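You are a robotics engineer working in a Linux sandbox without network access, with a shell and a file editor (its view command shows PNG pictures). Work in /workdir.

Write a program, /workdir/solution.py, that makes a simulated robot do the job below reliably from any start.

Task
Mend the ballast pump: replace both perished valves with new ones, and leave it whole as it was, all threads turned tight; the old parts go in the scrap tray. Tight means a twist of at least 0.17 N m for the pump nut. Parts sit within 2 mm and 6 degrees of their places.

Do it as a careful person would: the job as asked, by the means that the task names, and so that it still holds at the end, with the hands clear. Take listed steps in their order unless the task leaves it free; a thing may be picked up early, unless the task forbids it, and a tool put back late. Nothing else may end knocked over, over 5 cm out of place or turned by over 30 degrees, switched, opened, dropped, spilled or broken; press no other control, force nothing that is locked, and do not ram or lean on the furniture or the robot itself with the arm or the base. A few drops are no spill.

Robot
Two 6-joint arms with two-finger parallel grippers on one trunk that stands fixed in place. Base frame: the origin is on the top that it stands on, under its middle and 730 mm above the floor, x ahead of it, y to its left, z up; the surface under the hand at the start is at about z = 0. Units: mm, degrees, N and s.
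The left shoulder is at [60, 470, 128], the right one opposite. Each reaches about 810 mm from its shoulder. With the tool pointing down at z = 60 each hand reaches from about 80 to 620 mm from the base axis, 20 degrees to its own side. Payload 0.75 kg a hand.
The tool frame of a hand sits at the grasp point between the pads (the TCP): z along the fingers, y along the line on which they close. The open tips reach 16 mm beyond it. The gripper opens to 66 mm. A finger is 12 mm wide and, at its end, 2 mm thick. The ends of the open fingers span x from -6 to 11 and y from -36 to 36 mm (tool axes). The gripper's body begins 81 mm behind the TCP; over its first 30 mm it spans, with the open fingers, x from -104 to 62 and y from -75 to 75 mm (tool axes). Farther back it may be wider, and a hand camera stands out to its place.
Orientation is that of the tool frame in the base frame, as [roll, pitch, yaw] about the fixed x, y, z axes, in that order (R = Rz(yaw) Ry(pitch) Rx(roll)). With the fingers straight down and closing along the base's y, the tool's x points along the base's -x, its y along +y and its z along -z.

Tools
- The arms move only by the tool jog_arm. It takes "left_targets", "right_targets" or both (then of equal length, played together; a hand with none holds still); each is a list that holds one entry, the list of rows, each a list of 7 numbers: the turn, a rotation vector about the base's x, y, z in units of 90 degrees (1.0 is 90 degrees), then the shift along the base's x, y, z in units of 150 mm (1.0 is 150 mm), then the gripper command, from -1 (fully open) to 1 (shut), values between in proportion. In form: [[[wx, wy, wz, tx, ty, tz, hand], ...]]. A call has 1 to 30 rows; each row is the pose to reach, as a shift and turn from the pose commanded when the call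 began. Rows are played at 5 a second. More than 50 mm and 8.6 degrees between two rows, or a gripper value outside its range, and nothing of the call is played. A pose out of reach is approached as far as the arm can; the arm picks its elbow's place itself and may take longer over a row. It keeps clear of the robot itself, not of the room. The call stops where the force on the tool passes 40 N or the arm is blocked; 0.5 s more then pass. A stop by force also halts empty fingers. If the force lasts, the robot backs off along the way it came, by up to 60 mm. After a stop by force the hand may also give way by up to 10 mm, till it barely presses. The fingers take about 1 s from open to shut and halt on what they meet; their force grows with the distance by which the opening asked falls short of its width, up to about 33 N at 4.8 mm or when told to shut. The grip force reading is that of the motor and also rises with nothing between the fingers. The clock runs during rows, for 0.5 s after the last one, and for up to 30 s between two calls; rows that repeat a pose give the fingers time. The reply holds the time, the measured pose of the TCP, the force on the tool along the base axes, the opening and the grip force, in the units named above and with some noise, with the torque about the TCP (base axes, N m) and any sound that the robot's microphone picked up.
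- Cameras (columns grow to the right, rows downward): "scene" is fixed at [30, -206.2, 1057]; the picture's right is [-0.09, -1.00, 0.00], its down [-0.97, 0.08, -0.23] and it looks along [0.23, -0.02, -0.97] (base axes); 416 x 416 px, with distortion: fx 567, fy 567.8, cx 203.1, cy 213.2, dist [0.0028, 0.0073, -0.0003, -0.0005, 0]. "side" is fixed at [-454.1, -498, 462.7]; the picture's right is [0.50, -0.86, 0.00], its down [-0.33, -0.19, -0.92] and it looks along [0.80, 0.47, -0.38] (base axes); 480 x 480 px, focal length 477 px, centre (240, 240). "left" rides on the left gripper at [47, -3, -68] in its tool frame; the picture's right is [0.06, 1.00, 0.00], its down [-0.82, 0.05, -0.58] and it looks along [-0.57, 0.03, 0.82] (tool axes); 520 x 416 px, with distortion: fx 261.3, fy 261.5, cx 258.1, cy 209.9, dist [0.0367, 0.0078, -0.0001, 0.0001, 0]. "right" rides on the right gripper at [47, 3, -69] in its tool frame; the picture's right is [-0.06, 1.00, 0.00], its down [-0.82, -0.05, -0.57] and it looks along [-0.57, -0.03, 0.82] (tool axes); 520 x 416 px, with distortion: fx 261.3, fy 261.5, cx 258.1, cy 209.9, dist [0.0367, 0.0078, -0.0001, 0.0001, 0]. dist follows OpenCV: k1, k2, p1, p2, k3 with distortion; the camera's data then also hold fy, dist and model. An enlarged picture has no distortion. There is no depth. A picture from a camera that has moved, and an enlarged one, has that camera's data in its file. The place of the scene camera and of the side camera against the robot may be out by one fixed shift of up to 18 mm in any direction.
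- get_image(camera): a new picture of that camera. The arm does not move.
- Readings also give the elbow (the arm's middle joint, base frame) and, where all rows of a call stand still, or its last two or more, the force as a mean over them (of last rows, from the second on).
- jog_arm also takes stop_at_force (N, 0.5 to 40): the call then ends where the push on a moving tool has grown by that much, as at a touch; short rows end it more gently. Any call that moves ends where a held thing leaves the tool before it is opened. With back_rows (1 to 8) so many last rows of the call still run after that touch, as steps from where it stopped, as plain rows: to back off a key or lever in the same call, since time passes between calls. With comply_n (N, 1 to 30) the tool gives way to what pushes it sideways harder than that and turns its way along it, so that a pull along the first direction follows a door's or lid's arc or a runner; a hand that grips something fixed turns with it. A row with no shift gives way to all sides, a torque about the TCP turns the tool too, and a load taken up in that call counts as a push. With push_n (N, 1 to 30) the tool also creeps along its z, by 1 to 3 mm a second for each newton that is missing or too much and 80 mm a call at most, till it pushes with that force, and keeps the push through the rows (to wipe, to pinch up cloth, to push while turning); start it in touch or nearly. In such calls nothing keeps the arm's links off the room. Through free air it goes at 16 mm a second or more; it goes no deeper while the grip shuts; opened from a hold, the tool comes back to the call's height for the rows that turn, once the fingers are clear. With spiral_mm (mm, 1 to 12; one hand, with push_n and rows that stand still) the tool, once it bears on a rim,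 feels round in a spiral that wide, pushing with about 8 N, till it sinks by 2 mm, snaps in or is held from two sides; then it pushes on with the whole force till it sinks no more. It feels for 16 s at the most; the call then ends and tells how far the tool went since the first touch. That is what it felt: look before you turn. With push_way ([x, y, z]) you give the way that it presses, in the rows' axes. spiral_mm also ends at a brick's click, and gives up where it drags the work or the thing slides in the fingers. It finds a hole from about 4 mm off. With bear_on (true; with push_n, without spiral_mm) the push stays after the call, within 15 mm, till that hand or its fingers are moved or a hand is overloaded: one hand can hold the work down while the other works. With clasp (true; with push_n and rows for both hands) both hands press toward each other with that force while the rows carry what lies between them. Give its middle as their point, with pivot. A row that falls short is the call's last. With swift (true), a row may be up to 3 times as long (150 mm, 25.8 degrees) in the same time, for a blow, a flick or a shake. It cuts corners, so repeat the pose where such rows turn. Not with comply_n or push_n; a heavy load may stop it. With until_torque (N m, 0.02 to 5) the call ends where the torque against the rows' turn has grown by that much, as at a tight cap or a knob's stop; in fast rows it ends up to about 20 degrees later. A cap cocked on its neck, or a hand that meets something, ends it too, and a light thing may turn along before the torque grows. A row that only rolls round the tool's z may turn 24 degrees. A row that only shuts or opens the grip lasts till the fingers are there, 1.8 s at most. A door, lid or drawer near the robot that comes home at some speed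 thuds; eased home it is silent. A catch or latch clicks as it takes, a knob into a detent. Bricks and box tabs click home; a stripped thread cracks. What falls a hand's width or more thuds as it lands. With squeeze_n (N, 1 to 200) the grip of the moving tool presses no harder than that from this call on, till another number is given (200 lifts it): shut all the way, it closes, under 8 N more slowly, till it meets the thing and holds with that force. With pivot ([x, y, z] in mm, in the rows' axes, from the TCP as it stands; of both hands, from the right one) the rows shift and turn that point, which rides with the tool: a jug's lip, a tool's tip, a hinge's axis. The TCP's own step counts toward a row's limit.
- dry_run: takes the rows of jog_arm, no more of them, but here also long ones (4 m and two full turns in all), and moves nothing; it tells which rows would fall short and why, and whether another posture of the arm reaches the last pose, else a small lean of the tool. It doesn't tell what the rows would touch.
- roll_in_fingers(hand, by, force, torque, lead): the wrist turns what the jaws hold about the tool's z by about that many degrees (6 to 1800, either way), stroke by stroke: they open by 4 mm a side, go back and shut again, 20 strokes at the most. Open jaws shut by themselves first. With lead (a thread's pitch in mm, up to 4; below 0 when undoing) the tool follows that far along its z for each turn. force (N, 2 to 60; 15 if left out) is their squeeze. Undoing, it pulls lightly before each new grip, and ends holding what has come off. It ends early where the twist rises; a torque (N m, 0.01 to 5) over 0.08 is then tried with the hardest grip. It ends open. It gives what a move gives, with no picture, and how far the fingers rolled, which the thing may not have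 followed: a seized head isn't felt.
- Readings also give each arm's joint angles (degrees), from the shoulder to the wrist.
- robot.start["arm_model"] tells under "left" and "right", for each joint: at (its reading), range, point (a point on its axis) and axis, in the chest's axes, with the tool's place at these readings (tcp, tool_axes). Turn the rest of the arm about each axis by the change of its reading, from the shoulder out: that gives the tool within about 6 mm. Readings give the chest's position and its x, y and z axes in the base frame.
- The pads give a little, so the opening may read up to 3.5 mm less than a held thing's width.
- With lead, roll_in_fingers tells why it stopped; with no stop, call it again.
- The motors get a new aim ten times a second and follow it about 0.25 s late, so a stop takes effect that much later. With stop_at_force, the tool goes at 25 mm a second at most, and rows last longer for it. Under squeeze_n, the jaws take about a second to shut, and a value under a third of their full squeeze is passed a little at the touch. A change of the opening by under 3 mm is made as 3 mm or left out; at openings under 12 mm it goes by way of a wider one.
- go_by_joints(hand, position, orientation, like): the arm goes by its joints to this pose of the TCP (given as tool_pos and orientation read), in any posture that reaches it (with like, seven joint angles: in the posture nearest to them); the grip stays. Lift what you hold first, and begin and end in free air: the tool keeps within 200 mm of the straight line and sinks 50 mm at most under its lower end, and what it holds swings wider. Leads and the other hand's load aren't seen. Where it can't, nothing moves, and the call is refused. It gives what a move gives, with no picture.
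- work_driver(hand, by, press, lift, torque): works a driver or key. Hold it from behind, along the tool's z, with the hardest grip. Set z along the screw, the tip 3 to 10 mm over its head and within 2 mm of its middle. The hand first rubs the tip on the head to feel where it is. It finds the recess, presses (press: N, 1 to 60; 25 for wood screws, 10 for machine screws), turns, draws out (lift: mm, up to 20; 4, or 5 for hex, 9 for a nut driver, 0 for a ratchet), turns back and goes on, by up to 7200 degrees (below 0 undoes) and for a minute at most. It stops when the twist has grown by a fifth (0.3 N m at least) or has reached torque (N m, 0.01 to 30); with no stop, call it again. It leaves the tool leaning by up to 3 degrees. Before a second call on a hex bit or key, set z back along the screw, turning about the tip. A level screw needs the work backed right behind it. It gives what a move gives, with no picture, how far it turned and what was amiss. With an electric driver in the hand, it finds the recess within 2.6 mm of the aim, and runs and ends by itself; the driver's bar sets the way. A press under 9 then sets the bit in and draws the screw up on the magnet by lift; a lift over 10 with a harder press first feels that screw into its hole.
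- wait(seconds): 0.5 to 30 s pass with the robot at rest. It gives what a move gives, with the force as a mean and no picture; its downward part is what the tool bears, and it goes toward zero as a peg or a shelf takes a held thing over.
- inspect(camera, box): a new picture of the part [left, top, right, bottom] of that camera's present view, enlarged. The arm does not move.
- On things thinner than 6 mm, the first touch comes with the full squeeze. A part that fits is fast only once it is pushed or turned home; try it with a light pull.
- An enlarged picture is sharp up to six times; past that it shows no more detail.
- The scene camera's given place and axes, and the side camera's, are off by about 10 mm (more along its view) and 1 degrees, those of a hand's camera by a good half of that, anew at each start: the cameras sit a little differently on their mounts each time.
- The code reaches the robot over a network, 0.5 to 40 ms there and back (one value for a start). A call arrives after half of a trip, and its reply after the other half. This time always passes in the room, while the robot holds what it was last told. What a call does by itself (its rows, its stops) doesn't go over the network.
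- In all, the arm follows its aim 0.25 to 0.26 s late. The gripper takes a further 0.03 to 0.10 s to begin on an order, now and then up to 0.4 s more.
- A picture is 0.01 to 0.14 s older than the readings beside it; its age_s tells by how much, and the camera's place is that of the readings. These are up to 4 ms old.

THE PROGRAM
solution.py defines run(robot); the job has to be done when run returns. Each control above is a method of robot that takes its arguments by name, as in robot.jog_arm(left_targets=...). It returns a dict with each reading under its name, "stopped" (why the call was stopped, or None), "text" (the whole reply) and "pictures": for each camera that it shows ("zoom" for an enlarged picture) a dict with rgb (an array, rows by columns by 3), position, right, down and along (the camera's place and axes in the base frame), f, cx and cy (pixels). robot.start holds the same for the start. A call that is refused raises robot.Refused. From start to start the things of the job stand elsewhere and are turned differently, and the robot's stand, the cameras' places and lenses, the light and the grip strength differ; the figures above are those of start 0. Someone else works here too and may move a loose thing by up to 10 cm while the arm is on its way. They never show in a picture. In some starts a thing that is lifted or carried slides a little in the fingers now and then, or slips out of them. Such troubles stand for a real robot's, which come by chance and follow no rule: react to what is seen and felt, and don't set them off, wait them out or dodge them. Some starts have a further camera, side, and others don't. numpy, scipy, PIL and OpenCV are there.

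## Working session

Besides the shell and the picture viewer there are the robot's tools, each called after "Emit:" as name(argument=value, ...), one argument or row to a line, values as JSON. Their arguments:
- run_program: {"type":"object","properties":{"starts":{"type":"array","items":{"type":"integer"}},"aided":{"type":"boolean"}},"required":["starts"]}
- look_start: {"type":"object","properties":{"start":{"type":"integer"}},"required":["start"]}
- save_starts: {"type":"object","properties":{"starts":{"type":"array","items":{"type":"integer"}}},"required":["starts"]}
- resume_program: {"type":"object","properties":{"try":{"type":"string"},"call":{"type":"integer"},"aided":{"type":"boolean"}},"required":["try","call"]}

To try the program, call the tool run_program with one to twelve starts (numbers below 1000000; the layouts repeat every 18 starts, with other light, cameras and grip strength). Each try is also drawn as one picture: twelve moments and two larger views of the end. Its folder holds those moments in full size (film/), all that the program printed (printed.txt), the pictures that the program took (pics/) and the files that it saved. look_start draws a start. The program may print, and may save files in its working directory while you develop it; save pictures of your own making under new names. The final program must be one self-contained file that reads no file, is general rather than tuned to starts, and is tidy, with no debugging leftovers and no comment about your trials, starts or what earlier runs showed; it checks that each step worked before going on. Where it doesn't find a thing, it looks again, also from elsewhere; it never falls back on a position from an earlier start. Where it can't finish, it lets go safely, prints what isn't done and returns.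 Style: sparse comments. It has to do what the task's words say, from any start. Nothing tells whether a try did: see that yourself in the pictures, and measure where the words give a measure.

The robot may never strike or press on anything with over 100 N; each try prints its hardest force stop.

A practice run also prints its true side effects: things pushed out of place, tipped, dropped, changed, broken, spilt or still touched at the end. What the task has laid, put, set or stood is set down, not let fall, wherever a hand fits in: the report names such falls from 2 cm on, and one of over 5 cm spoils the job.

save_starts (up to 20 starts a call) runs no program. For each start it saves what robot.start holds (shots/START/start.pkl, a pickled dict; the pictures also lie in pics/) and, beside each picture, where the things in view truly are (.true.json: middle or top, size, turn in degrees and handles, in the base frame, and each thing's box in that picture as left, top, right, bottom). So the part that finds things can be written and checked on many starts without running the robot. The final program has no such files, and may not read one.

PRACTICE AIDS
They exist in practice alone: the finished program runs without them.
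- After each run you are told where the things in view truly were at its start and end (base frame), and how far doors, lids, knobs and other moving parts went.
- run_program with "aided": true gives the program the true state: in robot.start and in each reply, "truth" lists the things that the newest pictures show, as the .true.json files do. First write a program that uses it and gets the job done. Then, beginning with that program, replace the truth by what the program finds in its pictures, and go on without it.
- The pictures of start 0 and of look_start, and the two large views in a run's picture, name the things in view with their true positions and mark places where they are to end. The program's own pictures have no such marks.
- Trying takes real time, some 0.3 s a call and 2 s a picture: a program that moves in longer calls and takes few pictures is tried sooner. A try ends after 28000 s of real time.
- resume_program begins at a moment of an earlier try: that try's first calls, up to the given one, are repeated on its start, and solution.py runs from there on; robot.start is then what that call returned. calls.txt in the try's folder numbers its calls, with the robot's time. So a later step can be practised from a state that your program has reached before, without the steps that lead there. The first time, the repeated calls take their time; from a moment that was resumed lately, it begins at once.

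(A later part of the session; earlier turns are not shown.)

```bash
    def hunt(self, part):
        """Search the whole bench for a part that may lie anywhere and any way up."""
        tried, stance = [], part.stance
        for heading in (np.pi, 1.5 * np.pi):
            found = [] if part.seat is None else [(0.5, self.pump @ part.seat)]
            for picture in self.overview(heading):
                for way in part.stances:
                    part.lay(way)
                    found += [(score + 0.3 * self.was_bare(T), T) for score, T in self.sighted(part, picture)]
                part.lay(stance)
            for _ in range(4):
                found = [(score, T) for score, T in best_first(found) if all(apart(T, old) > 30 for old in tried)]
                tried += [T for _, T in found[:1]]
                if found and self.examine(part, tried[-1]):
                    return
        raise Trouble(f"the {part.name} is not found")

    def look_round(self, part, place):
        """Pictures of a place from several sides, enlarged for a small part."""
        arm, pictures = self.arm, []
        if not self.all_on("hand"):
            arm.opening = OPEN
        for heading in np.array([165, 240, 315, 30, 90]) * DEG:
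            target = downward(*place[:2, 3], 0, heading) @ pose((45, 0, 0))
            target = arm.attainable(shifted(target, z=self.clear_heights([target], TRAVEL)[0]))
            if len(pictures) < 4 and arm.reaches(target):
                self.travel(target)
                pictures.append(self.eye.look())
                if part.form[0].round:
                    middle = np.clip(pictures[-1].pixels(carry(place, [0, 0, 10])), (105, 84), pictures[-1].size - (105, 84))
                    pictures[-1] = self.eye.look(np.r_[middle - (105, 84), middle + (105, 84)].astype(int).tolist())
        return pictures

    def guesses(self, part, pictures, place):
        """Poses worth trying near a place, each with its slack and the odds that it is given."""
        if part.upright and part.seat is not None and apart(place, self.pump @ part.seat) < 60:
            for height in np.arange(0, part.depth + 1, 7):
                yield self.pump @ shifted(part.seat, z=height), ON_STUDS, 1.2
            for x in (-14, 14) * (part.form is BAR):
                yield self.pump @ shifted(part.seat, x), ASKEW, 1.0
        found = [(score, T) for picture in pictures for score, T in self.sighted(part, picture) if apart(T, place) < 70]
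        for _, T in best_first(found)[:2]:
            yield T, ON_BENCH, 1.15
            if not (part.upright or part.round):
                yield T @ flat(0, 0, 0, np.pi), ON_BENCH, 1.1
            middle = pose(part.shape[0].at[:3, 3])
            for lean in LEANS:
                yield shifted(T @ middle @ lean @ inverse(middle), z=8), ASKEW, 1.0

    def examine(self, part, place):
        """Find how the part lies near a place, from several pictures; whether it is there."""
        pictures, before, results = self.look_round(part, place), part.stance, []
        for stance in [before if way == "upright" and before == "upside down" else way for way in part.stances]:
            part.lay(stance)
            for guess, slack, odds in self.guesses(part, pictures, place):
                _, T = best_first(self.measure(part, picture, guess, slack) for picture in pictures)[0]
                merits = [self.measure(part, picture, T, np.minimum(slack, SEEN), 0.55)[0] for picture in pictures]
                if np.count_nonzero(merits) >= 2:
                    results.append((odds * sum(merits), stance, T))
        part.lay(best_first(results)[0][1] if results else before)
        if results:
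            self.enter(part, best_first(results)[0][2])
        return bool(results)

    def enter(self, part, T):
        """Note that the part was found at T."""
        part.on, part.at = "bench", level(T) if lies_flat(T) else T
        if part in self.old and T[2, 3] < 15 and (abs(inverse(self.tray.at) @ T)[:2, 3] < (48, 36)).all():
            part.on, part.at = "tray", inverse(self.tray.at) @ T
        elif part.seat is not None and part.upright:
            off = six(inverse(self.pump @ part.seat) @ T)
            if np.hypot(*off[:2]) < 3 and -6 < off[2] < part.depth + 3 and (part.round or abs(off[5]) < 5 * DEG):
                part.on, part.at = "pump", shifted(part.seat, z=off[2] * (off[2] > 2.5))

    def tip(self, part):
        """Turn a fallen part a quarter turn toward upright."""
        grasp, release, rest = part.tipping()
        self.take(part, grasp)
        T = level(self.where(part))
        self.go(shifted(T @ grasp, z=20), shifted(T @ release, z=20), step=6)
        self.arm.settle(shifted(T @ release, z=14), 1.5)
        self.lower(T @ release, (8, 4, 1, -2, -4, -6, -8, -10), push=8)
        self.let_go(part, "bench", T @ rest)
        stance = "on its side" if part.stance == "upside down" else "upright"
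        part.lay(stance)
        if not (self.examine(part, part.at) and part.stance == stance and apart(part.at, T @ rest) < 25):
            raise Trouble(f"the {part.name} does not stand up")


def run(robot):
    job = Job(robot)
    for _, step, parts in job.steps():
        job.persist(step, parts)
E
python3 - <<'E'
import sys; sys.path.insert(0,'/workdir/dev')
from edit import Src
s=Src('src/f_job.py')
s.sub('''            grasp, stance = self.best_grasp(part) if wanted is None else wanted, part.stance
''','''            grasp = self.best_grasp(part) if wanted is None else wanted
''')
s.sub('''            before = self.where(part)
            if self.refresh(part) and abs(gap(before, self.where(part))[5]) < 30 * DEG or part.round and False:
''','''            if self.refresh(part):
''')
s.sub('''        if merit:
            part.at = T
''','''        if merit:
            part.at = T
''')
s.sub('''        return apart(before, part.at) < 15
''','''        turn = wrap(yaw_of(part.at) - yaw_of(before))
        if part.round:
            part.at, turn = part.at @ flat(0, 0, 0, -turn), 0.0
        return apart(before, part.at) < 15 and abs(turn) < 20 * DEG
''')
s.sub("if self.locate(tray) and abs(wrap(yaw_of(tray.at) - yaw_of(before))) < 20 * DEG:","if self.locate(tray):")
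s.save()
s=Src('dev/wrap.py')
s.sub("'travel','pump_views')","'travel','pump_views','all_on','clear_heights','was_bare','sighted','guesses')")
s.sub("g=part.gripped; _ch(s,part)\n","g=part.gripped; r=_ch(s,part)\n")
s.sub("Job.check_hold=_chk","    return r\nJob.check_hold=_chk")
s.sub("x.name,x.on,pf(x.at)","x.name,x.stance,x.on,pf(x.at)")
s.sub("('locate','let_go','check_hold','spot_in','stroke')","('locate','let_go','check_hold','spot_in','stroke','examine')")
s.sub("""def _logfit(s,picture,shape,guess,slack,others=(),reach=8):
    _fit(s,picture,shape,guess,slack,others,reach); j=_J[0]
""","""_quiet=[0]
def _logfit(s,picture,shape,guess,slack,others=(),reach=8):
    _fit(s,picture,shape,guess,slack,others,reach); j=_J[0]
    if _quiet[0] and 'LOUD' not in globals(): return
""")
s.sub("_ch=Job.check_hold","""_ex=Job.examine
def _exa(s,part,place):
    _quiet[0]+=1; t=time.process_time()
    try: r=_ex(s,part,place)
    finally: _quiet[0]-=1
    say('EXAM #%d'%s.robot.n,part.name,'near',fm(place[:3,3],0),'->',(part.stance,part.on,pf(s.where(part)@pose(part.shape[0].at[:3,3]))) if r else None,_truth(part.name),'cpu %.0f'%(time.process_time()-t)); return r
Job.examine=_exa
_ch=Job.check_hold""")
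s.save()
s=Src('dev/stats.py')
s.sub("if s.startswith('SLID'):","if s.startswith('SLID') or s.startswith('EXAM'):").sub("moved {s[9:60]}","moved {s[9:70]}")
s.save()
E
./mk.sh && echo ok
```

```text
ok
```

Emit:
run_program(
  starts=[8],
  aided=true,
)

```text
start 8: the program ran to its end; ended at 2279 s after 1542 calls; force stops 1, the hardest at 61 N; side effects: none; picture: runs/026_start8/film.png
truly, at the start (base frame, mm): new valve middle [144.0, -72.0, 12.0], turned 166.0 degrees; new valve middle [102.0, -138.0, 12.0], turned 94.0 degrees; valve plate middle [220.0, -100.0, 52.0], turned -90.0 degrees; pump head middle [212.0, -100.0, 70.0], turned -90.0 degrees; clamp bar middle [220.0, -100.0, 86.0], turned -90.0 degrees; pump nut middle [220.0, -55.0, 96.0], turned -90.0 degrees; pump nut middle [220.0, -145.0, 96.0], turned -90.0 degrees; scrap tray top [275.0, -347.0, 4.0], turned 165.0 degrees; large gear middle [240.0, 446.0, 38.0], turned -90.0 degrees; large gear middle [240.0, 524.0, 38.0], turned -90.0 degrees; gear holder middle [240.0, 485.0, 10.0], turned -90.0 degrees; scrap tray middle [275.0, -347.0, 11.0], turned -15.0 degrees; bearing bar middle [360.0, 290.0, 17.0], turned -90.0 degrees; bar rest middle [360.0, 310.0, 7.0], turned -90.0 degrees; leaflet middle [539.0, 320.0, 133.0], turned -90.0 degrees; leaflet middle [479.0, -251.0, 133.0], turned -85.0 degrees
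truly, at the end (base frame, mm): new valve middle [220.0, -83.0, 50.0], turned -91.0 degrees; new valve middle [220.0, -117.0, 50.0], turned 91.0 degrees; valve plate middle [220.0, -100.0, 52.0], turned -90.0 degrees; pump head middle [211.0, -100.0, 70.0], turned -90.0 degrees; clamp bar middle [220.0, -100.0, 85.0], turned -90.0 degrees; pump nut middle [220.0, -55.0, 96.0], turned 115.0 degrees; pump nut middle [220.0, -145.0, 96.0], turned -128.0 degrees; gearbox nut middle [207.0, 95.0, 7.0], turned -90.0 degrees; drive joint middle [275.0, 95.0, 15.0], turned -90.0 degrees; gearbox nut middle [145.0, 95.0, 7.0], turned -90.0 degrees; drive joint middle [330.0, 95.0, 15.0], turned -90.0 degrees; large gear middle [240.0, 446.0, 38.0], turned -90.0 degrees; large gear middle [240.0, 524.0, 38.0], turned -90.0 degrees; gear holder middle [240.0, 485.0, 10.0], turned -90.0 degrees; leaflet middle [479.0, -251.0, 133.0], turned -85.0 degrees; scrap tray middle [275.0, -347.0, 11.0], turned -15.0 degrees
Mishap: the hand finds no room at the pump head
Mishap: the fingers met something
Mishap: the fingers met something
Mishap: the fingers met something
Mishap: the fingers met something
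Mishap: the nut is not tight
Mishap: the nut is not tight
Mishap: the nut is not tight
Mishap: the open fingers met something
Mishap: the nut is not tight
Mishap: the nut is not tight
Mishap: the nut is not tight
END ok
```

```bash
cd /workdir && ls && wc -l src/*.py dev/*.py && python3 dev/stats.py 026 && cat mk.sh
```

```text
dev
mk.sh
mont.py
old
pics
runs
shots
solution.py
src
src_v4
start0
   113 src/a_head.py
   158 src/b_arm.py
   151 src/c_solids.py
   326 src/d_sight.py
   158 src/e_room.py
   693 src/f_job.py
    31 dev/an1.py
    19 dev/an2.py
    10 dev/an3.py
    21 dev/an4.py
    10 dev/an5.py
    27 dev/an6.py
    17 dev/an7.py
    20 dev/collect.py
    54 dev/colours.py
     7 dev/common.py
    49 dev/dims2.py
    17 dev/e1.py
    20 dev/e2.py
    15 dev/e3.py
    21 dev/e4.py
    13 dev/e5.py
    71 dev/e6.py
    18 dev/e7.py
    17 dev/e8.py
    10 dev/edit.py
    43 dev/exp_base.py
    65 dev/fing.py
    32 dev/kin.py
    84 dev/lab.py
    14 dev/layouts.py
    23 dev/leaflet.py
    23 dev/maps.py
    18 dev/pics.py
    12 dev/plot.py
    81 dev/pumpdim.py
    48 dev/replay.py
    27 dev/stats.py
     8 dev/t_mount.py
    11 dev/t_scene.py
   108 dev/wrap.py
    26 dev/x1.py
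     9 dev/x2.py
    19 dev/x3.py
  2717 total
026_start8 END ok | tries 8:2 9:3 10:1 11:0 11:1 11:1 11:1 11:1 11:1 12:1 13:1 14:1 0.33/20 0.07/49 0.08/51 0.08/51 0.03/2 0.07/49 0.07/49 0.18/49 0.34/23 | bills 4 Fz 34.0
      [11] moved pump head upright bench [379.2 -92.0 0.0] t[0.0 -0.0] y-174.5
      [11] the hand finds no room at the pump head
      [11] EXAM #565 pump head near [379 -92 0] -> None [([150.0, -319.0, 11.0], -57.0, 0)] cpu 3
      [11] EXAM #591 pump head near [148 -315 0] -> ('upright', 'bench', '[145.8 -310.6 11.0] t[0.0 0.0] y33.5') [([150.0, -319.0, 11.0], -57.0, 0)] cpu 11
      [11] the fingers met something
      [11] EXAM #613 pump head near [147 -311 -1] -> ('upright', 'bench', '[148.6 -307.9 11.0] t[0.0 0.0] y33.7') [([153.0, -316.0, 11.0], -57.0, 0)] cpu 14
      [11] the fingers met something
      [11] EXAM #635 pump head near [150 -308 -1] -> ('upright', 'bench', '[148.5 -307.8 11.0] t[0.0 0.0] y34.0') [([152.0, -316.0, 11.0], -57.0, 0)] cpu 14
      [11] the fingers met something
      [11] EXAM #667 pump head near [150 -308 -1] -> ('upright', 'bench', '[150.4 -305.7 11.0] t[0.0 0.0] y34.8') [([154.0, -314.0, 11.0], -56.0, 0)] cpu 11
      [11] the fingers met something
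      [11] EXAM #690 pump head near [152 -306 -1] -> ('upright', 'bench', '[150.9 -303.4 11.0] t[0.0 0.0] y35.3') [([155.0, -312.0, 11.0], -56.0, 0)] cpu 12
      [13] SLID nut #802 [-0.2 -0.1 2.5 0.0 0.6 -0.0] [0.0 -0.1 2.5]
      [16] the nut is not tight
      [16] EXAM #1053 nut near [206 -50 89] -> ('upright', 'pump', '[205.9 -50.4 99.6] t[-0.4 0.1] y0.7') [([220.0, -55.0, 99.0], 88.0, 0), ([220.0, -145.0, 96.0], -128.0, 0)] cpu 7
      [16] the nut is not tight
      [16] EXAM #1149 nut near [207 -51 89] -> ('upright', 'pump', '[206.5 -50.6 99.6] t[-0.2 0.0] y0.7') [([220.0, -55.0, 99.0], -51.0, 0), ([220.0, -145.0, 96.0], -128.0, 0)] cpu 9
      [16] the nut is not tight
      [16] EXAM #1241 nut near [207 -50 89] -> ('upright', 'pump', '[206.6 -49.9 99.4] t[-0.2 0.2] y0.6') [([220.0, -55.0, 98.0], 28.0, 0), ([220.0, -145.0, 96.0], -128.0, 0)] cpu 7
      [16] #1257 ); the commanded pose is now the measured one
      [16] the open fingers met something
      [16] EXAM #1271 nut near [207 -51 92] -> ('upright', 'pump', '[206.5 -51.1 96.4] t[-0.2 -0.2] y0.7') [([220.0, -55.0, 97.0], 58.0, 0), ([220.0, -145.0, 96.0], -128.0, 0)] cpu 8
      [16] the nut is not tight
      [16] EXAM #1352 nut near [207 -51 90] -> ('upright', 'pump', '[206.9 -50.6 97.0] t[0.1 0.1] y0.6') [([220.0, -55.0, 97.0], -37.0, 0), ([220.0, -145.0, 96.0], -128.0, 0)] cpu 7
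      [16] the nut is not tight
      [16] EXAM #1427 nut near [207 -51 90] -> ('upright', 'pump', '[206.7 -50.6 97.0] t[0.1 0.0] y0.6') [([220.0, -55.0, 97.0], -133.0, 0), ([220.0, -145.0, 96.0], -128.0, 0)] cpu 6
      [16] the nut is not tight
      [16] EXAM #1502 nut near [207 -51 90] -> ('upright', 'pump', '[207.1 -50.6 96.8] t[0.1 0.0] y0.6') [([220.0, -55.0, 96.0], 131.0, 0), ([220.0, -145.0, 96.0], -128.0, 0)] cpu 7
#!/bin/bash
# mk.sh [extra python lines...] : dev build ; mk.sh final : final build
cd /workdir
if [ "$1" = final ]; then cat src/*.py > solution.py; else { cat src/*.py dev/wrap.py; for a in "$@"; do if [ -f "$a" ]; then cat "$a"; else echo "$a"; fi; done; } > solution.py; fi
python3 -c "import ast;ast.parse(open('solution.py').read())"
```

```bash
cd /workdir && cat src/f_job.py
```

```text
# ---------------------------------------------------------------- the job

TRAVEL = 155.0
SLANT = -120 * DEG
STROKE = 160 * DEG
LEAD, THREAD = 0.89, 7.0
TIGHT, WRIST_FRICTION = 0.17, 0.05
ATTEMPTS = 8
PECKS = [(0, 0), (0, 0), *[(r * np.sin(k * np.pi / 3), r * np.cos(k * np.pi / 3)) for r in (0.9, 1.8) for k in range(6)]]
LEANS = [pose(turn=np.array(turn) * DEG) for turn in ((0, 0, 0), (18, 0, 0), (-18, 0, 0), (0, 25, 0), (0, -25, 0))]

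# How far a thing may be from where it is thought to be, along and about its axes
ON_BENCH = spread((8, 8, 0.7), (0.3, 0.3, 10))
ASKEW = spread((8, 8, 6), (10, 10, 10))
SEEN = spread(1.5, (1.5, 1.5, 3))
ON_PUMP = spread((3, 3, 1.5), (0.25, 0.25, 1))
ON_STUDS = spread((1.5, 1.5, 4), (3, 3, 1.5))
SLID = spread((4, 0.3, 4), (0.3, 6, 0.3))
SLID_ROUND = spread((1, 0.3, 4), (0.3, 1.5, 0.3))
GRIPPED = spread((0.7, 0.2, 0.7), (0.2, 0.4, 0.2))


class Job:
    def __init__(self, robot):
        self.robot, self.arm = robot, Arm(robot, "right")
        self.eye, self.bench = Eye(robot, self.arm), Bench()
        self.pump = np.eye(4)
        self.nuts = [Part("nut", NUT, flat(0, y, 90), 8, pad=0) for y in STUDS]
        self.stack = [Part("valve plate", PLATE, flat(0, 0, 45), 8),
                      Part("pump head", HEAD, flat(0, 0, 59), 10),
                      Part("clamp bar", BAR, flat(0, 0, 81), 7)]
        self.old, self.new = ([Part(name, valve(paint), flat(0, y, 38), 13.5, BODY_TOP) for y in SOCKETS]
                              for name, paint in (("perished valve", "brown"), ("new valve", "orange")))
        self.tray = Part("scrap tray", TRAY)
        self.parts = [*self.old, *self.stack, *self.nuts, *self.new, self.tray]
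        for part in (*self.new, self.tray):
            part.on = None

    def steps(self):
        yield "find the pump, the new valves and the tray", self.survey, ()
        for part in (*self.nuts, *self.stack[::-1]):
            yield f"take off the {part.name}", self.park, (part,)
        for part in self.old:
            yield f"scrap a {part.name}", self.scrap, (part,)
        for part in self.new:
            yield f"fit a {part.name}", self.fit_valve, (part,)
        for part in self.stack:
            yield f"put back the {part.name}", self.put_back, (part,)
        for part in self.nuts:
            yield "screw on a nut", self.screw_on, (part,)
        for part in self.nuts:
            yield "tighten a nut", self.tighten, (part,)

    def persist(self, step, parts):
        """Do a step; after a mishap, find out how things stand and take it up from there."""
        for attempt in range(ATTEMPTS):
            try:
                if attempt:
                    self.recover(parts, regrip=attempt % 2 == 0)
                return step(*parts)
            except (Trouble, self.robot.Refused) as trouble:
                print("Mishap:", trouble)
        raise Trouble("it went wrong too often")

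    # What is where

    def where(self, part):
        frames = {"bench": np.eye(4), "pump": self.pump, "tray": self.tray.at, "hand": self.arm.pose}
        return frames[part.on] @ part.at

    def all_on(self, place):
        return [part for part in self.parts if part.on == place]

    def assembly(self):
        return PUMP + [solid for part in self.all_on("pump") for solid in moved(part.shape, part.at)]

    def placed(self, parts):
        return [solid for part in parts if part.on for solid in moved(part.shape, self.where(part))]

    def solids(self, *but):
        return ROBOT + moved(PUMP, self.pump) + self.placed(part for part in self.parts if part not in but)

    # Moving about

    def go(self, *targets, **options):
        stopped = self.arm.move(*targets, **options)
        if stopped:
            raise Trouble(f"the arm was stopped: {stopped}")

    def rise(self, height=TRAVEL):
        here = self.arm.pose
        if here[2, 3] < height - 3:
            self.go(self.arm.attainable(shifted(here, z=height - here[2, 3])), step=12, hold=1)

    def clear_heights(self, poses, least):
        """For each tool pose, the height from least up at which the hand and its load clear everything."""
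        load = self.all_on("hand")
        points = np.vstack([hull(self.arm.width), *[carry(part.at, part.footprint(0)) for part in load]])
        points = np.array([carry(T, points) - (0, 0, T[2, 3]) for T in poses])
        tops = self.bench.sample(self.bench.relief(self.solids(*load)), points)
        return np.clip((tops + 12 - points[..., 2]).max(1), least, 240)

    def travel(self, target):
        """Go to target over the top of things; a load is carried slowly and low."""
        arm = self.arm
        least, step = (0, 15) if self.all_on("hand") else (TRAVEL, 30)
        end = arm.attainable(shifted(target, z=max(least - target[2, 3], 0)))
        way = [arm.pose, *(arm.chain(q)[0] for q in arm.line(end, step))]
        heights = maximum_filter1d(self.clear_heights(way, least), 3)
        self.rise(heights[0])
        way = [shifted(T, z=height - T[2, 3]) for T, height in zip(way[1:], heights[1:])]
        self.go(*[arm.attainable(T) if T[2, 3] > TRAVEL + 1 else T for T in way], step=1.2 * step)
        if np.linalg.norm(gap(way[-1], target)[:3]) > 3:
            self.go(arm.attainable(target), step=15)

    def hover(self, target):
        if np.linalg.norm(gap(self.arm.pose, target)[:3]) > 15:
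            self.travel(target)
        self.arm.settle(target, 1.5)

    def lower(self, target, heights, push=11.0):
        """Go down through these heights over target till something bears; the height reached."""
        for height in heights:
            if self.arm.move(shifted(target, z=height), step=4, free=False) or self.arm.force[2] > push:
                break
        return self.arm.pose[2, 3] - target[2, 3]

    # The first look round

    def survey(self):
        arm, eye = self.arm, self.eye
        left = Arm(self.robot, "left")
        if left.pose[1, 3] < 330:
            left.move(downward(300, 450, 300, np.pi))
        scene = Picture(self.robot.get_image(camera="scene")["pictures"]["scene"])
        scene.mat = mat_tint([scene])
        pictures = list(self.overview())
        eye.mat = mat_tint(pictures)
        eye.mount = fit_mount(pictures, arm.width, eye.mount)
        views = [self.find_pump([scene, *map(eye.register, pictures)])]
        for x, y, z, heading in ((0, 0, 215, 150), (0, 0, 215, 200), (0, 20, 190, 270), (0, 0, 190, 315)):
            self.pump = eye.calibrate(views, self.pump)
            target = self.pump @ downward(x, y, z, heading * DEG)
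            if arm.reaches(target):
                self.go(target)
                pictures.append(eye.look())
                views += self.pump_views(pictures[-1:], spread(10, 3), 12)
        if len(views) < 3:
            raise Trouble("the pump is not seen clearly")
        self.pump = eye.calibrate(views, self.pump)
        views += self.pump_views(map(eye.register, pictures[:-3]), spread(3, 1), 8)
        self.pump = eye.calibrate(views, self.pump)
        pictures = list(map(eye.register, pictures))
        missing = [part for part in (self.tray, *self.new) if not self.spot_in(part, pictures)]
        for picture in pictures:
            self.bench.note(picture, self.solids(), clear_only=True)
        for part in missing:
            self.hunt(part)

    def overview(self, heading=np.pi):
        self.rise(250)
        for x, y in ((370, -290), (260, -290), (140, -290), (20, -210), (140, -70), (260, -70), (370, -70)):
            target = downward(x, y, 250, heading)
            if self.arm.reaches(target):
                self.go(target)
                yield self.eye.look()

    def find_pump(self, pictures):
        """Look from above at each likely place till the pump fits there."""
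        shape, turns = self.assembly(), [flat(0, 0, 0, yaw * DEG) for yaw in range(0, 360, 8)]
        for picture in pictures:
            for _, rough in best_first(sightings(picture, shape, turns))[:2]:
                x, y = rough[:2, 3]
                if not self.arm.reaches(downward(x - 10, y, 280, np.pi)):
                    continue
                self.go(downward(x - 10, y, 280, np.pi))
                close = self.eye.look()
                guesses = best_first(likeness(close, shape, shifted(turn, x, y), reach=70) for turn in turns)[:10]
                fits = [Fit(close, shape, likeness(close, shape, T, reach=14)[1], spread(20, 5), reach=14)
                        for _, T in guesses]
                self.pump = max(fits, key=lambda fit: fit.share * fit.count).pose
                for view in self.pump_views([close], spread(20, 5), 8, 0.68):
                    return view
        raise Trouble("the pump is not found")

    def pump_views(self, pictures, slack, reach, share=0.6):
        fits = [(picture, Fit(picture, self.assembly(), self.pump, slack, reach=reach)) for picture in pictures]
        return [(picture.q, inverse(picture.camera) @ fit.pose) for picture, fit in fits
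                if fit.share > share and fit.count > 80]

    # Keeping track

    def see_pump(self):
        """Correct the pump's place for the arm's present posture."""
        picture = self.eye.look()
        loose = self.placed(part for part in self.parts if part.on != "pump")
        fit = Fit(picture, self.assembly(), level(self.pump), ON_PUMP, loose)
        if fit.share < 0.45 or fit.count < 30:
            raise Trouble("the pump does not look as it should")
        self.pump = fit.pose
        return picture

    def measure(self, part, picture, guess, slack=ON_BENCH, share=0.5):
        """The merit, 0 if the part is not seen there, and the pose of its best fit near guess."""
        others = self.solids(part)
        fit = Fit(picture, part.shape, guess, slack, others)
        alike = likeness(picture, part.shape, fit.pose, others)[0]
        return (fit.share > share and fit.count >= 10 and alike > 0.1) * alike * fit.share * fit.count, fit.pose

    def sighted(self, part, picture):
        yaws = [0] if part.round else sorted(range(-180, 180, 10), key=abs)
        before = yaw_of(self.where(part)) if part.on else 0.0
        rests = [flat(0, 0, 0, before + yaw * DEG) for yaw in yaws]
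        return [found for found in sightings(picture, part.shape, rests, self.solids(part)) if found[0] > 0.1]

    def was_bare(self, T):
        return self.bench.sample(self.bench.edge, T[:3, 3]) > -6

    def spot_in(self, part, pictures, merit=0.0):
        """Look for the part on the bench in these pictures; a find has to beat merit."""
        found = [(score, level(T), picture) for picture in pictures for score, T in self.sighted(part, picture)
                 if T[2, 3] < 10]
        fits = [self.measure(part, picture, T, share=0.5 if self.was_bare(T) else 0.75)
                for _, T, picture in best_first(found)[:6]]
        T = best_first([(merit, None), *fits])[0][1]
        if T is not None:
            part.on, part.at = "bench", level(T)
        return T is not None

    def locate(self, part):
        """Measure a part on the bench from here; whether it still lay about where it was."""
        picture, before = self.eye.look(), part.at
        if lies_flat(before):
            merit, T = self.measure(part, picture, level(before))
            T = level(T, T[2, 3])
        else:
            merit, T = self.measure(part, picture, before, 2 * SEEN)
        if merit:
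            part.at = T
        if not (merit and part.round or self.spot_in(part, [picture], 1.25 * merit) or merit):
            self.rise(240)
            if not self.spot_in(part, [self.eye.look()]):
                self.hunt(part)
            return False
        self.bench.note(picture, self.solids(), clear_only=True)
        turn = wrap(yaw_of(part.at) - yaw_of(before))
        if part.round:
            part.at, turn = part.at @ flat(0, 0, 0, -turn), 0.0
        return apart(before, part.at) < 15 and abs(turn) < 20 * DEG

    def refresh(self, part):
        if part.on != "pump":
            return self.locate(part)
        self.see_pump()
        return True

    def holds(self, part):
        return self.arm.opening == 0 and abs(self.arm.width - part.width) < 3

    def check_hold(self, part):
        """Measure how the part sits between the pads; a small change is likelier than a slide."""
        if not self.holds(part):
            raise Trouble(f"the {part.name} is not in the hand")
        picture, others, pads = self.eye.look(), self.solids(part), self.arm.pose @ part.pads
        held = inverse(part.pads) @ part.gripped
        shape = moved(part.shape, held)
        fit = Fit(picture, shape, pads, SLID_ROUND if part.round else SLID, others, 14)
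        if fit.share < 0.4 or fit.count < 6:
            return False
        slid = (abs(six(inverse(pads) @ fit.pose)) > spread(2.5, 2)).any()
        if not slid:
            fit = Fit(picture, shape, pads, GRIPPED, others, 8)
        part.at = inverse(self.arm.pose) @ fit.pose @ held
        if slid:
            part.gripped = part.at
        return True

    # Taking

    def best_grasp(self, part):
        """The grasp with the most room for the hand; an upright one in the middle if it will do."""
        T, others, options = self.where(part), self.solids(part), []
        if part.on == "pump":
            return part.grasp(ACROSS if self.arm.reaches(T @ part.grasp(ACROSS)) else -ACROSS)
        headings = np.arange(0, 360, 15) * DEG if part.round else (ACROSS, -ACROSS)
        alongs = [0] if part.round else part.size[1] * np.array([0, -0.2, 0.2, -0.38, 0.38])
        for heading, lean, along in lattice(headings, np.arange(-36, 37, 12) * DEG, alongs):
            tool = T @ part.grasp(heading, lean, along)
            lift = max(0.0, -carry(tool, hull(part.opening + 2))[:, 2].min())
            tool = shifted(tool, z=lift)
            room = self.bench.clearance(carry(tool, hull(part.opening + 2)), others).min()
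            awkward = abs(wrap(yaw_of(tool) - SLANT if part.round else heading - ACROSS))
            cost = 1.5 * awkward + 20 * abs(lean) + 10 * tilt_of(tool) + abs(along) / 4 + lift
            if room > -6 and lift < 6:
                options.append((min(room, 12, 3 * room) - cost, tool))
        for margin in (12 * DEG, 5 * DEG):
            for _, tool in best_first(options):
                if self.arm.reaches(shifted(tool, z=30), margin):
                    return inverse(T) @ tool
        raise Trouble(f"the hand finds no room at the {part.name}")

    def reach_for(self, part, wanted=None):
        """Bring the open fingers round the part; the grasp chosen."""
        for _ in range(5 if wanted is None else 1):
            grasp = self.best_grasp(part) if wanted is None else wanted
            self.arm.opening = part.opening
            self.travel(shifted(self.where(part) @ grasp, z=75))
            if self.refresh(part):
                self.arm.settle(shifted(self.where(part) @ grasp, z=30), 1.0)
                if self.refresh(part):
< truncated lines 313-383 >
...self, part):
        """Settle on a place for the part that is seen to be bare."""
        waiting = [other for other in (*self.nuts, *self.stack) if other.on == "pump" and other is not part]
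        for _ in range(5):
            if part.spot is None:
                self.plan_parking([part, *waiting] if self.old[0].on == "pump" else [part])
            self.travel(shifted(part.spot @ part.grasp(ACROSS), z=150))
            self.bench.note(self.eye.look(), self.solids())
            if self.bench.clearance(carry(part.spot, part.footprint()), self.solids(part)).min() > 2:
                return
            part.spot = None
        raise Trouble(f"there is no room for the {part.name}")

    def turned(self, part, T, heading=ACROSS):
        """The tool's pose with the held part at T, turned about the vertical to suit the hand."""
        grasp = inverse(part.at)
        turn = heading - yaw_of(grasp)
        return T @ flat(0, 0, 0, turn if part.round else (turn - wrap(turn, np.pi)) * part.upright) @ grasp

    def set_down(self, part, T):
        self.travel(shifted(self.turned(part, T), z=35))
        doubt = 4 if self.check_hold(part) else 12
        tool = self.turned(part, T)
        self.arm.settle(shifted(tool, z=28), 1.5)
        if self.lower(tool, (20, 12, 6, 2, 0, -2, -4, -6, -8), push=8) > doubt:
            raise Trouble(f"the {part.name} does not come down")
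        self.let_go(part, "bench", level(self.where(part), T[2, 3]))

    def let_go(self, part, on, at):
        self.arm.grip(part.opening)
        part.on, part.at = on, at
        self.go(self.arm.pose @ pose((0, 0, -30)), step=6)

    def park(self, part):
        """Bring the part to a bare place on the mat, and stand it up there if it has fallen over."""
        self.choose_spot(part)
        spot, stance = part.spot, part.stance
        self.take(part)
        if part.stance != stance:
            raise Trouble(f"the {part.name} has fallen over")
        part.spot = None
        self.set_down(part, spot)
        if part.round and not part.upright:
            part.at = flat(*part.at[:3, 3], yaw_of(spot))
        self.locate(part)
        while not part.upright:
            self.tip(part)

    def scrap(self, part):
        tray = self.tray
        if part.on == "tray":
            return
        self.take(part)
        for _ in range(4):
            places = carry(level(tray.at, 4), lattice((-20, 20), (-8, 0, 8), [0]))
            T = self.plan_spot(part, places, self.solids(part, tray) + moved(TRAY[1:], tray.at), [], part.footprint())
            self.travel(shifted(self.turned(part, T), z=70))
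            before = tray.at
            if self.locate(tray):
                self.set_down(part, level(tray.at @ inverse(before) @ T, 4))
                part.on, part.at = "tray", inverse(tray.at) @ part.at
                if not self.measure(part, self.eye.look(), self.where(part))[0]:
                    raise Trouble(f"the {part.name} is not seen in the tray")
                return
        raise Trouble("the tray does not stay in its place")

    # The pump

    def mount(self, part, home=0.0):
        """Thread the part over its studs or into its socket, down to home mm over its seat."""
        arm, depth = self.arm, part.depth
        if not part.upright or part.on == "bench" and not lies_flat(part.at):
            self.park(part)
        self.take(part)
        if tilt_of(part.at) > 15 * DEG or abs((inverse(part.at) @ part.pads)[1, 3]) > 12:
            self.park(part)
            self.take(part)
        self.pump = (self.old[self.new.index(part)] if part in self.new else part).frame

        def tool(x=0.0, y=0.0):
            seat = self.pump @ shifted(part.seat, x, y)
            if part.round:
                return self.turned(part, seat, SLANT if part in self.nuts else ACROSS)
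            return seat @ inverse(part.at)

        heights = [depth, *np.arange(depth - 3, home + 2, -5), *(home + np.array([1, -1, -3, -5]))]
        self.travel(shifted(tool(), z=depth + 18))
        for x, y in PECKS:
            arm.settle(shifted(tool(x, y), z=depth + 12), 1.5)
            if not self.check_hold(part):
                raise Trouble(f"the {part.name} is not seen in the hand")
            arm.settle(shifted(tool(x, y), z=depth + 4), 0.4, 10)
            reached = self.lower(tool(x, y), heights)
            if reached < home + min(4, 0.6 * (depth - home)):
                break
        else:
            raise Trouble(f"the {part.name} does not go on")
        if part in self.nuts and reached < home - 3.5:
            part.lay("upside down")
            raise Trouble("the nut slides over the thread: it is upside down")
        self.let_go(part, "pump", shifted(part.seat, z=home))
        if not self.seated(part, self.see_pump()):
            raise Trouble(f"the {part.name} does not sit right")

    def seated(self, part, picture):
        slack = ON_STUDS * (1, 1, 0.2 if part in self.new else 1, 1, 1, 1)
        merit, T = self.measure(part, picture, self.where(part), slack)
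        return merit > 0 and (abs(gap(self.where(part), T)) < spread((2.5, 2.5, 3), 8 if part.round else 3)).all()

    def put_back(self, part):
        if part.on != "pump" or part.at[2, 3] > part.seat[2, 3]:
            self.mount(part)

    def fit_valve(self, part):
        """Seat the valve and turn it till its bill lies along the pump."""
        arm = self.arm
        self.put_back(part)
        for _ in range(8):
            turn = self.bill_turn(part)
            if abs(turn) < 3 * DEG:
                return
            turn = np.clip(turn, -40 * DEG, 40 * DEG)
            self.descend(self.where(part) @ downward(0, 0, part.grip + 11, ACROSS + turn / 2))
            self.close_on(part)
            arm.roll(arm.q[5] + turn, 8 * DEG)
            self.let_go(part, "pump", part.seat)
        raise Trouble("a valve does not turn into line")

    def bill_turn(self, part):
        self.arm.opening = part.opening
        self.hover(shifted(self.where(part) @ part.grasp(ACROSS), z=30))
        picture = self.see_pump()
        if not self.seated(part, picture):
            raise Trouble("a new valve is not seen in its socket")
        u, v = picture.pixels(carry(self.where(part), [0, 0, 16])).astype(int).tolist()
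        close = self.eye.look([u - 55, v - 44, u + 55, v + 44])
        fit = Fit(close, part.shape, self.where(part), spread((2, 2, 0.5), (0.5, 0.5, 0.01)), self.solids(part), 20)
        return ridge_turn(close, fit.pose)

    # The nuts

    def nut_grasp(self, nut):
        """The grasp for the wrist's present turn, with the fingertips well over the clamp bar."""
        lift = max(3.5 - (nut.at - nut.seat)[2, 3], 0)
        return shifted(nut.grasp(yaw_of(inverse(self.where(nut)) @ self.arm.pose)), z=lift)

    def reach_nut(self, nut, start):
        self.arm.opening = nut.opening
        self.hover(shifted(self.where(nut) @ nut.grasp(SLANT), z=28))
        self.see_pump()
        self.arm.roll(start)
        self.descend(self.where(nut) @ self.nut_grasp(nut))

    def stroke(self, nut, start, **options):
        """Take a new grip with the wrist at start and turn the nut as far as the wrist goes."""
        arm = self.arm
        if arm.opening == 0:
            arm.grip(nut.opening)
            if arm.roll(start, until_torque=0.3):
                raise Trouble("the open fingers met something")
        arm.settle(self.where(nut) @ self.nut_grasp(nut), 0.7, 4)
        self.close_on(nut)
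        stopped = arm.roll(-start, **options)
        nut.at = shifted(nut.at, z=max(LEAD * np.sign(start), nut.seat[2, 3] - nut.at[2, 3]))
        return stopped

    def unscrew(self, nut):
        self.reach_nut(nut, STROKE)
        for stroke in range(20):
            if self.stroke(nut, STROKE):
                raise Trouble("the nut does not turn")
            if nut.at[2, 3] > nut.seat[2, 3] + THREAD + 0.5 and stroke > 1:
                break
        nut.at = shifted(nut.seat, z=THREAD)
        return self.nut_grasp(nut)

    def screw_on(self, nut):
        if nut.on != "pump":
            self.mount(nut, THREAD)
        self.reach_nut(nut, -STROKE)
        for _ in range(14):
            if self.stroke(nut, -STROKE, step=13 * DEG, until_torque=0.12):
                return self.let_go(nut, "pump", nut.seat)
        raise Trouble("the nut does not come down")

    def tighten(self, nut):
        """Turn on in small steps till the wrist reads a safe margin over the twist asked for."""
        arm, twists = self.arm, [0.0, 0.0]
        if nut.on != "pump" or nut.at[2, 3] > nut.seat[2, 3]:
            self.screw_on(nut)
        self.reach_nut(nut, -50 * DEG)
        self.close_on(nut)
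        while len(twists) < 50 and np.mean(twists[-3:]) < TIGHT * 1.6 + WRIST_FRICTION:
            arm.jog([arm.aim + np.r_[np.zeros(5), 2 * DEG]] * 3)
            twists.append(arm.twist)
        self.let_go(nut, "pump", nut.seat)
        if np.convolve(twists, np.ones(3) / 3, "valid").max() < TIGHT * 1.25 + WRIST_FRICTION:
            raise Trouble("the nut is not tight")
        if not self.seated(nut, self.see_pump()):
            raise Trouble("the nut is tight but not down")

    # Mishaps

    def recover(self, parts, regrip):
        """Draw back, and find out where the part in work now is."""
        for part in parts:
            if part.on == "hand" and self.holds(part):
                self.rise(self.clear_heights([self.arm.pose], 0)[0])
                if not regrip:
                    return
                self.park(part)
            if part.on == "hand":
                part.on, part.at = "bench", level(self.where(part))
            self.arm.grip(part.opening)
            self.rise()
            if not self.examine(part, self.where(part)):
                self.hunt(part)

    def hunt(self, part):
        """Search the whole bench for a part that may lie anywhere and any way up."""
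        tried, stance = [], part.stance
        for heading in (np.pi, 1.5 * np.pi):
            found = [] if part.seat is None else [(0.5, self.pump @ part.seat)]
            for picture in self.overview(heading):
                for way in part.stances:
                    part.lay(way)
                    found += [(score + 0.3 * self.was_bare(T), T) for score, T in self.sighted(part, picture)]
                part.lay(stance)
            for _ in range(4):
                found = [(score, T) for score, T in best_first(found) if all(apart(T, old) > 30 for old in tried)]
                tried += [T for _, T in found[:1]]
                if found and self.examine(part, tried[-1]):
                    return
        raise Trouble(f"the {part.name} is not found")

    def look_round(self, part, place):
        """Pictures of a place from several sides, enlarged for a small part."""
        arm, pictures = self.arm, []
        if not self.all_on("hand"):
            arm.opening = OPEN
        for heading in np.array([165, 240, 315, 30, 90]) * DEG:
            target = downward(*place[:2, 3], 0, heading) @ pose((45, 0, 0))
            target = arm.attainable(shifted(target, z=self.clear_heights([target], TRAVEL)[0]))
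            if len(pictures) < 4 and arm.reaches(target):
                self.travel(target)
                pictures.append(self.eye.look())
                if part.form[0].round:
                    middle = np.clip(pictures[-1].pixels(carry(place, [0, 0, 10])), (105, 84), pictures[-1].size - (105, 84))
                    pictures[-1] = self.eye.look(np.r_[middle - (105, 84), middle + (105, 84)].astype(int).tolist())
        return pictures

    def guesses(self, part, pictures, place):
        """Poses worth trying near a place, each with its slack and the odds that it is given."""
        if part.upright and part.seat is not None and apart(place, self.pump @ part.seat) < 60:
            for height in np.arange(0, part.depth + 1, 7):
                yield self.pump @ shifted(part.seat, z=height), ON_STUDS, 1.2
            for x in (-14, 14) * (part.form is BAR):
                yield self.pump @ shifted(part.seat, x), ASKEW, 1.0
        found = [(score, T) for picture in pictures for score, T in self.sighted(part, picture) if apart(T, place) < 70]
        for _, T in best_first(found)[:2]:
            yield T, ON_BENCH, 1.15
            if not (part.upright or part.round):
                yield T @ flat(0, 0, 0, np.pi), ON_BENCH, 1.1
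            middle = pose(part.shape[0].at[:3, 3])
            for lean in LEANS:
                yield shifted(T @ middle @ lean @ inverse(middle), z=8), ASKEW, 1.0

    def examine(self, part, place):
        """Find how the part lies near a place, from several pictures; whether it is there."""
        pictures, before, results = self.look_round(part, place), part.stance, []
        for stance in [before if way == "upright" and before == "upside down" else way for way in part.stances]:
            part.lay(stance)
            for guess, slack, odds in self.guesses(part, pictures, place):
                _, T = best_first(self.measure(part, picture, guess, slack) for picture in pictures)[0]
                merits = [self.measure(part, picture, T, np.minimum(slack, SEEN), 0.55)[0] for picture in pictures]
                if np.count_nonzero(merits) >= 2:
                    results.append((odds * sum(merits), stance, T))
        part.lay(best_first(results)[0][1] if results else before)
        if results:
            self.enter(part, best_first(results)[0][2])
        return bool(results)

    def enter(self, part, T):
        """Note that the part was found at T."""
        part.on, part.at = "bench", level(T) if lies_flat(T) else T
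        if part in self.old and T[2, 3] < 15 and (abs(inverse(self.tray.at) @ T)[:2, 3] < (48, 36)).all():
            part.on, part.at = "tray", inverse(self.tray.at) @ T
        elif part.seat is not None and part.upright:
            off = six(inverse(self.pump @ part.seat) @ T)
            if np.hypot(*off[:2]) < 3 and -6 < off[2] < part.depth + 3 and (part.round or abs(off[5]) < 5 * DEG):
                part.on, part.at = "pump", shifted(part.seat, z=off[2] * (off[2] > 2.5))

    def tip(self, part):
        """Turn a fallen part a quarter turn toward upright."""
        grasp, release, rest = part.tipping()
        self.take(part, grasp)
        T = level(self.where(part))
        self.go(shifted(T @ grasp, z=20), shifted(T @ release, z=20), step=6)
        self.arm.settle(shifted(T @ release, z=14), 1.5)
        self.lower(T @ release, (8, 4, 1, -2, -4, -6, -8, -10), push=8)
        self.let_go(part, "bench", T @ rest)
        stance = "on its side" if part.stance == "upside down" else "upright"
        part.lay(stance)
        if not (self.examine(part, part.at) and part.stance == stance and apart(part.at, T @ rest) < 25):
            raise Trouble(f"the {part.name} does not stand up")


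def run(robot):
    job = Job(robot)
    for _, step, parts in job.steps():
        job.persist(step, parts)
```

```bash
cd /workdir && sed -n 305,392p src/f_job.py
```

```text
        """Bring the open fingers round the part; the grasp chosen."""
        for _ in range(5 if wanted is None else 1):
            grasp = self.best_grasp(part) if wanted is None else wanted
            self.arm.opening = part.opening
            self.travel(shifted(self.where(part) @ grasp, z=75))
            if self.refresh(part):
                self.arm.settle(shifted(self.where(part) @ grasp, z=30), 1.0)
                if self.refresh(part):
                    self.descend(self.where(part) @ grasp)
                    return grasp
        raise Trouble(f"the {part.name} does not stay in its place")

    def descend(self, tool):
        self.arm.settle(shifted(tool, z=18), 1.0)
        if self.lower(tool, (12, 6, 0.5)) < 5 and self.arm.force[2] < 11:
            self.arm.settle(tool, 0.7, 5)
        if self.arm.pose[2, 3] > tool[2, 3] + 3.5:
            raise Trouble("the fingers met something")

    def close_on(self, part):
        self.arm.grip(0)
        if not self.holds(part):
            raise Trouble(f"the fingers missed the {part.name}")

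    def take(self, part, grasp=None):
        arm = self.arm
        if part.on == "hand":
            return
        if part in self.nuts and part.on == "pump":
            grasp = self.unscrew(part)
        else:
            grasp = self.reach_for(part, grasp)
            self.close_on(part)
        T, clear = self.where(part), 10.0
        if part.on == "pump":
            part.frame, clear = self.pump, clear + part.entry - part.at[2, 3]
        part.on, part.at = "hand", inverse(grasp)
        part.at[::2, 3] = (inverse(arm.pose) @ T)[::2, 3]
        part.gripped = part.at
        for height in np.arange(10, clear + 10, 10):
            self.go(shifted(T @ inverse(part.at), z=min(height, clear + 2)), step=4, free=False)
            if arm.force[2] < -16:
                arm.grip(part.opening)
            if not self.holds(part):
                raise Trouble(f"the {part.name} does not come along")

    # Putting down

    def plan_spot(self, part, places, known, tools, area):
        """The place nearest the pump that has room for the area and for the hand in each of these poses."""
        yaws = np.arange(-180, 180, 30) * DEG
        if part.on == "hand":
            tools = [self.turned(part, np.eye(4)), *tools]
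        points = np.vstack([area, *[carry(tool, hull(part.opening + 2)) for tool in tools]])
        room = self.bench.room_for(points + (0, 0, places[0, 2]), yaws, places * (1, 1, 0), known)
        cost = np.linalg.norm(places - self.pump[:3, 3], axis=1) / 25 + abs(wrap(yaws + 30 * DEG))[:, None]
        score = np.where(room > 3, np.minimum(room, 20) - cost, -np.inf)
        for k in np.argsort(-score, None)[:400]:
            turn, place = np.unravel_index(k, score.shape)
            T = flat(*places[place], yaws[turn])
            if score[turn, place] > -np.inf and all(self.arm.reaches(shifted(T @ tool, z=45), 15 * DEG) for tool in tools):
                return T
        raise Trouble(f"there is no room for the {part.name}")

    def plan_parking(self, parts):
        """Share out the bare mat, the big parts first, and keep the new valves within reach."""
        known = self.solids(*[part for part in parts if part.on != "pump"])
        known += [rod("mat", *part.at[:2, 3], 24, (0, 24)) for part in self.new if part.on == "bench" and part not in parts]
        places = lattice(np.arange(-36, 430, 12), np.arange(-400, 30, 12), [0])
        for part in sorted(parts, key=lambda part: -len(part.footprint()) - 1000 * (not part.upright)):
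            tools, area = [part.grasp(ACROSS)], part.footprint()
            if not part.upright:
                *tools, rest = part.tipping()
                area = np.vstack([carry(rest @ flat(x, 0), area) for x in (-14, 0, 14)] + [area])
            part.spot = self.plan_spot(part, places, known, tools, area)
            reach = part.opening / 2 + 6
            known += moved([*part.shape, block("mat", (-reach, reach), (-8, 8), (0, 20))], part.spot)

    def choose_spot(self, part):
        """Settle on a place for the part that is seen to be bare."""
        waiting = [other for other in (*self.nuts, *self.stack) if other.on == "pump" and other is not part]
        for _ in range(5):
            if part.spot is None:
                self.plan_parking([part, *waiting] if self.old[0].on == "pump" else [part])
            self.travel(shifted(part.spot @ part.grasp(ACROSS), z=150))
            self.bench.note(self.eye.look(), self.solids())
            if self.bench.clearance(carry(part.spot, part.footprint()), self.solids(part)).min() > 2:
                return
```

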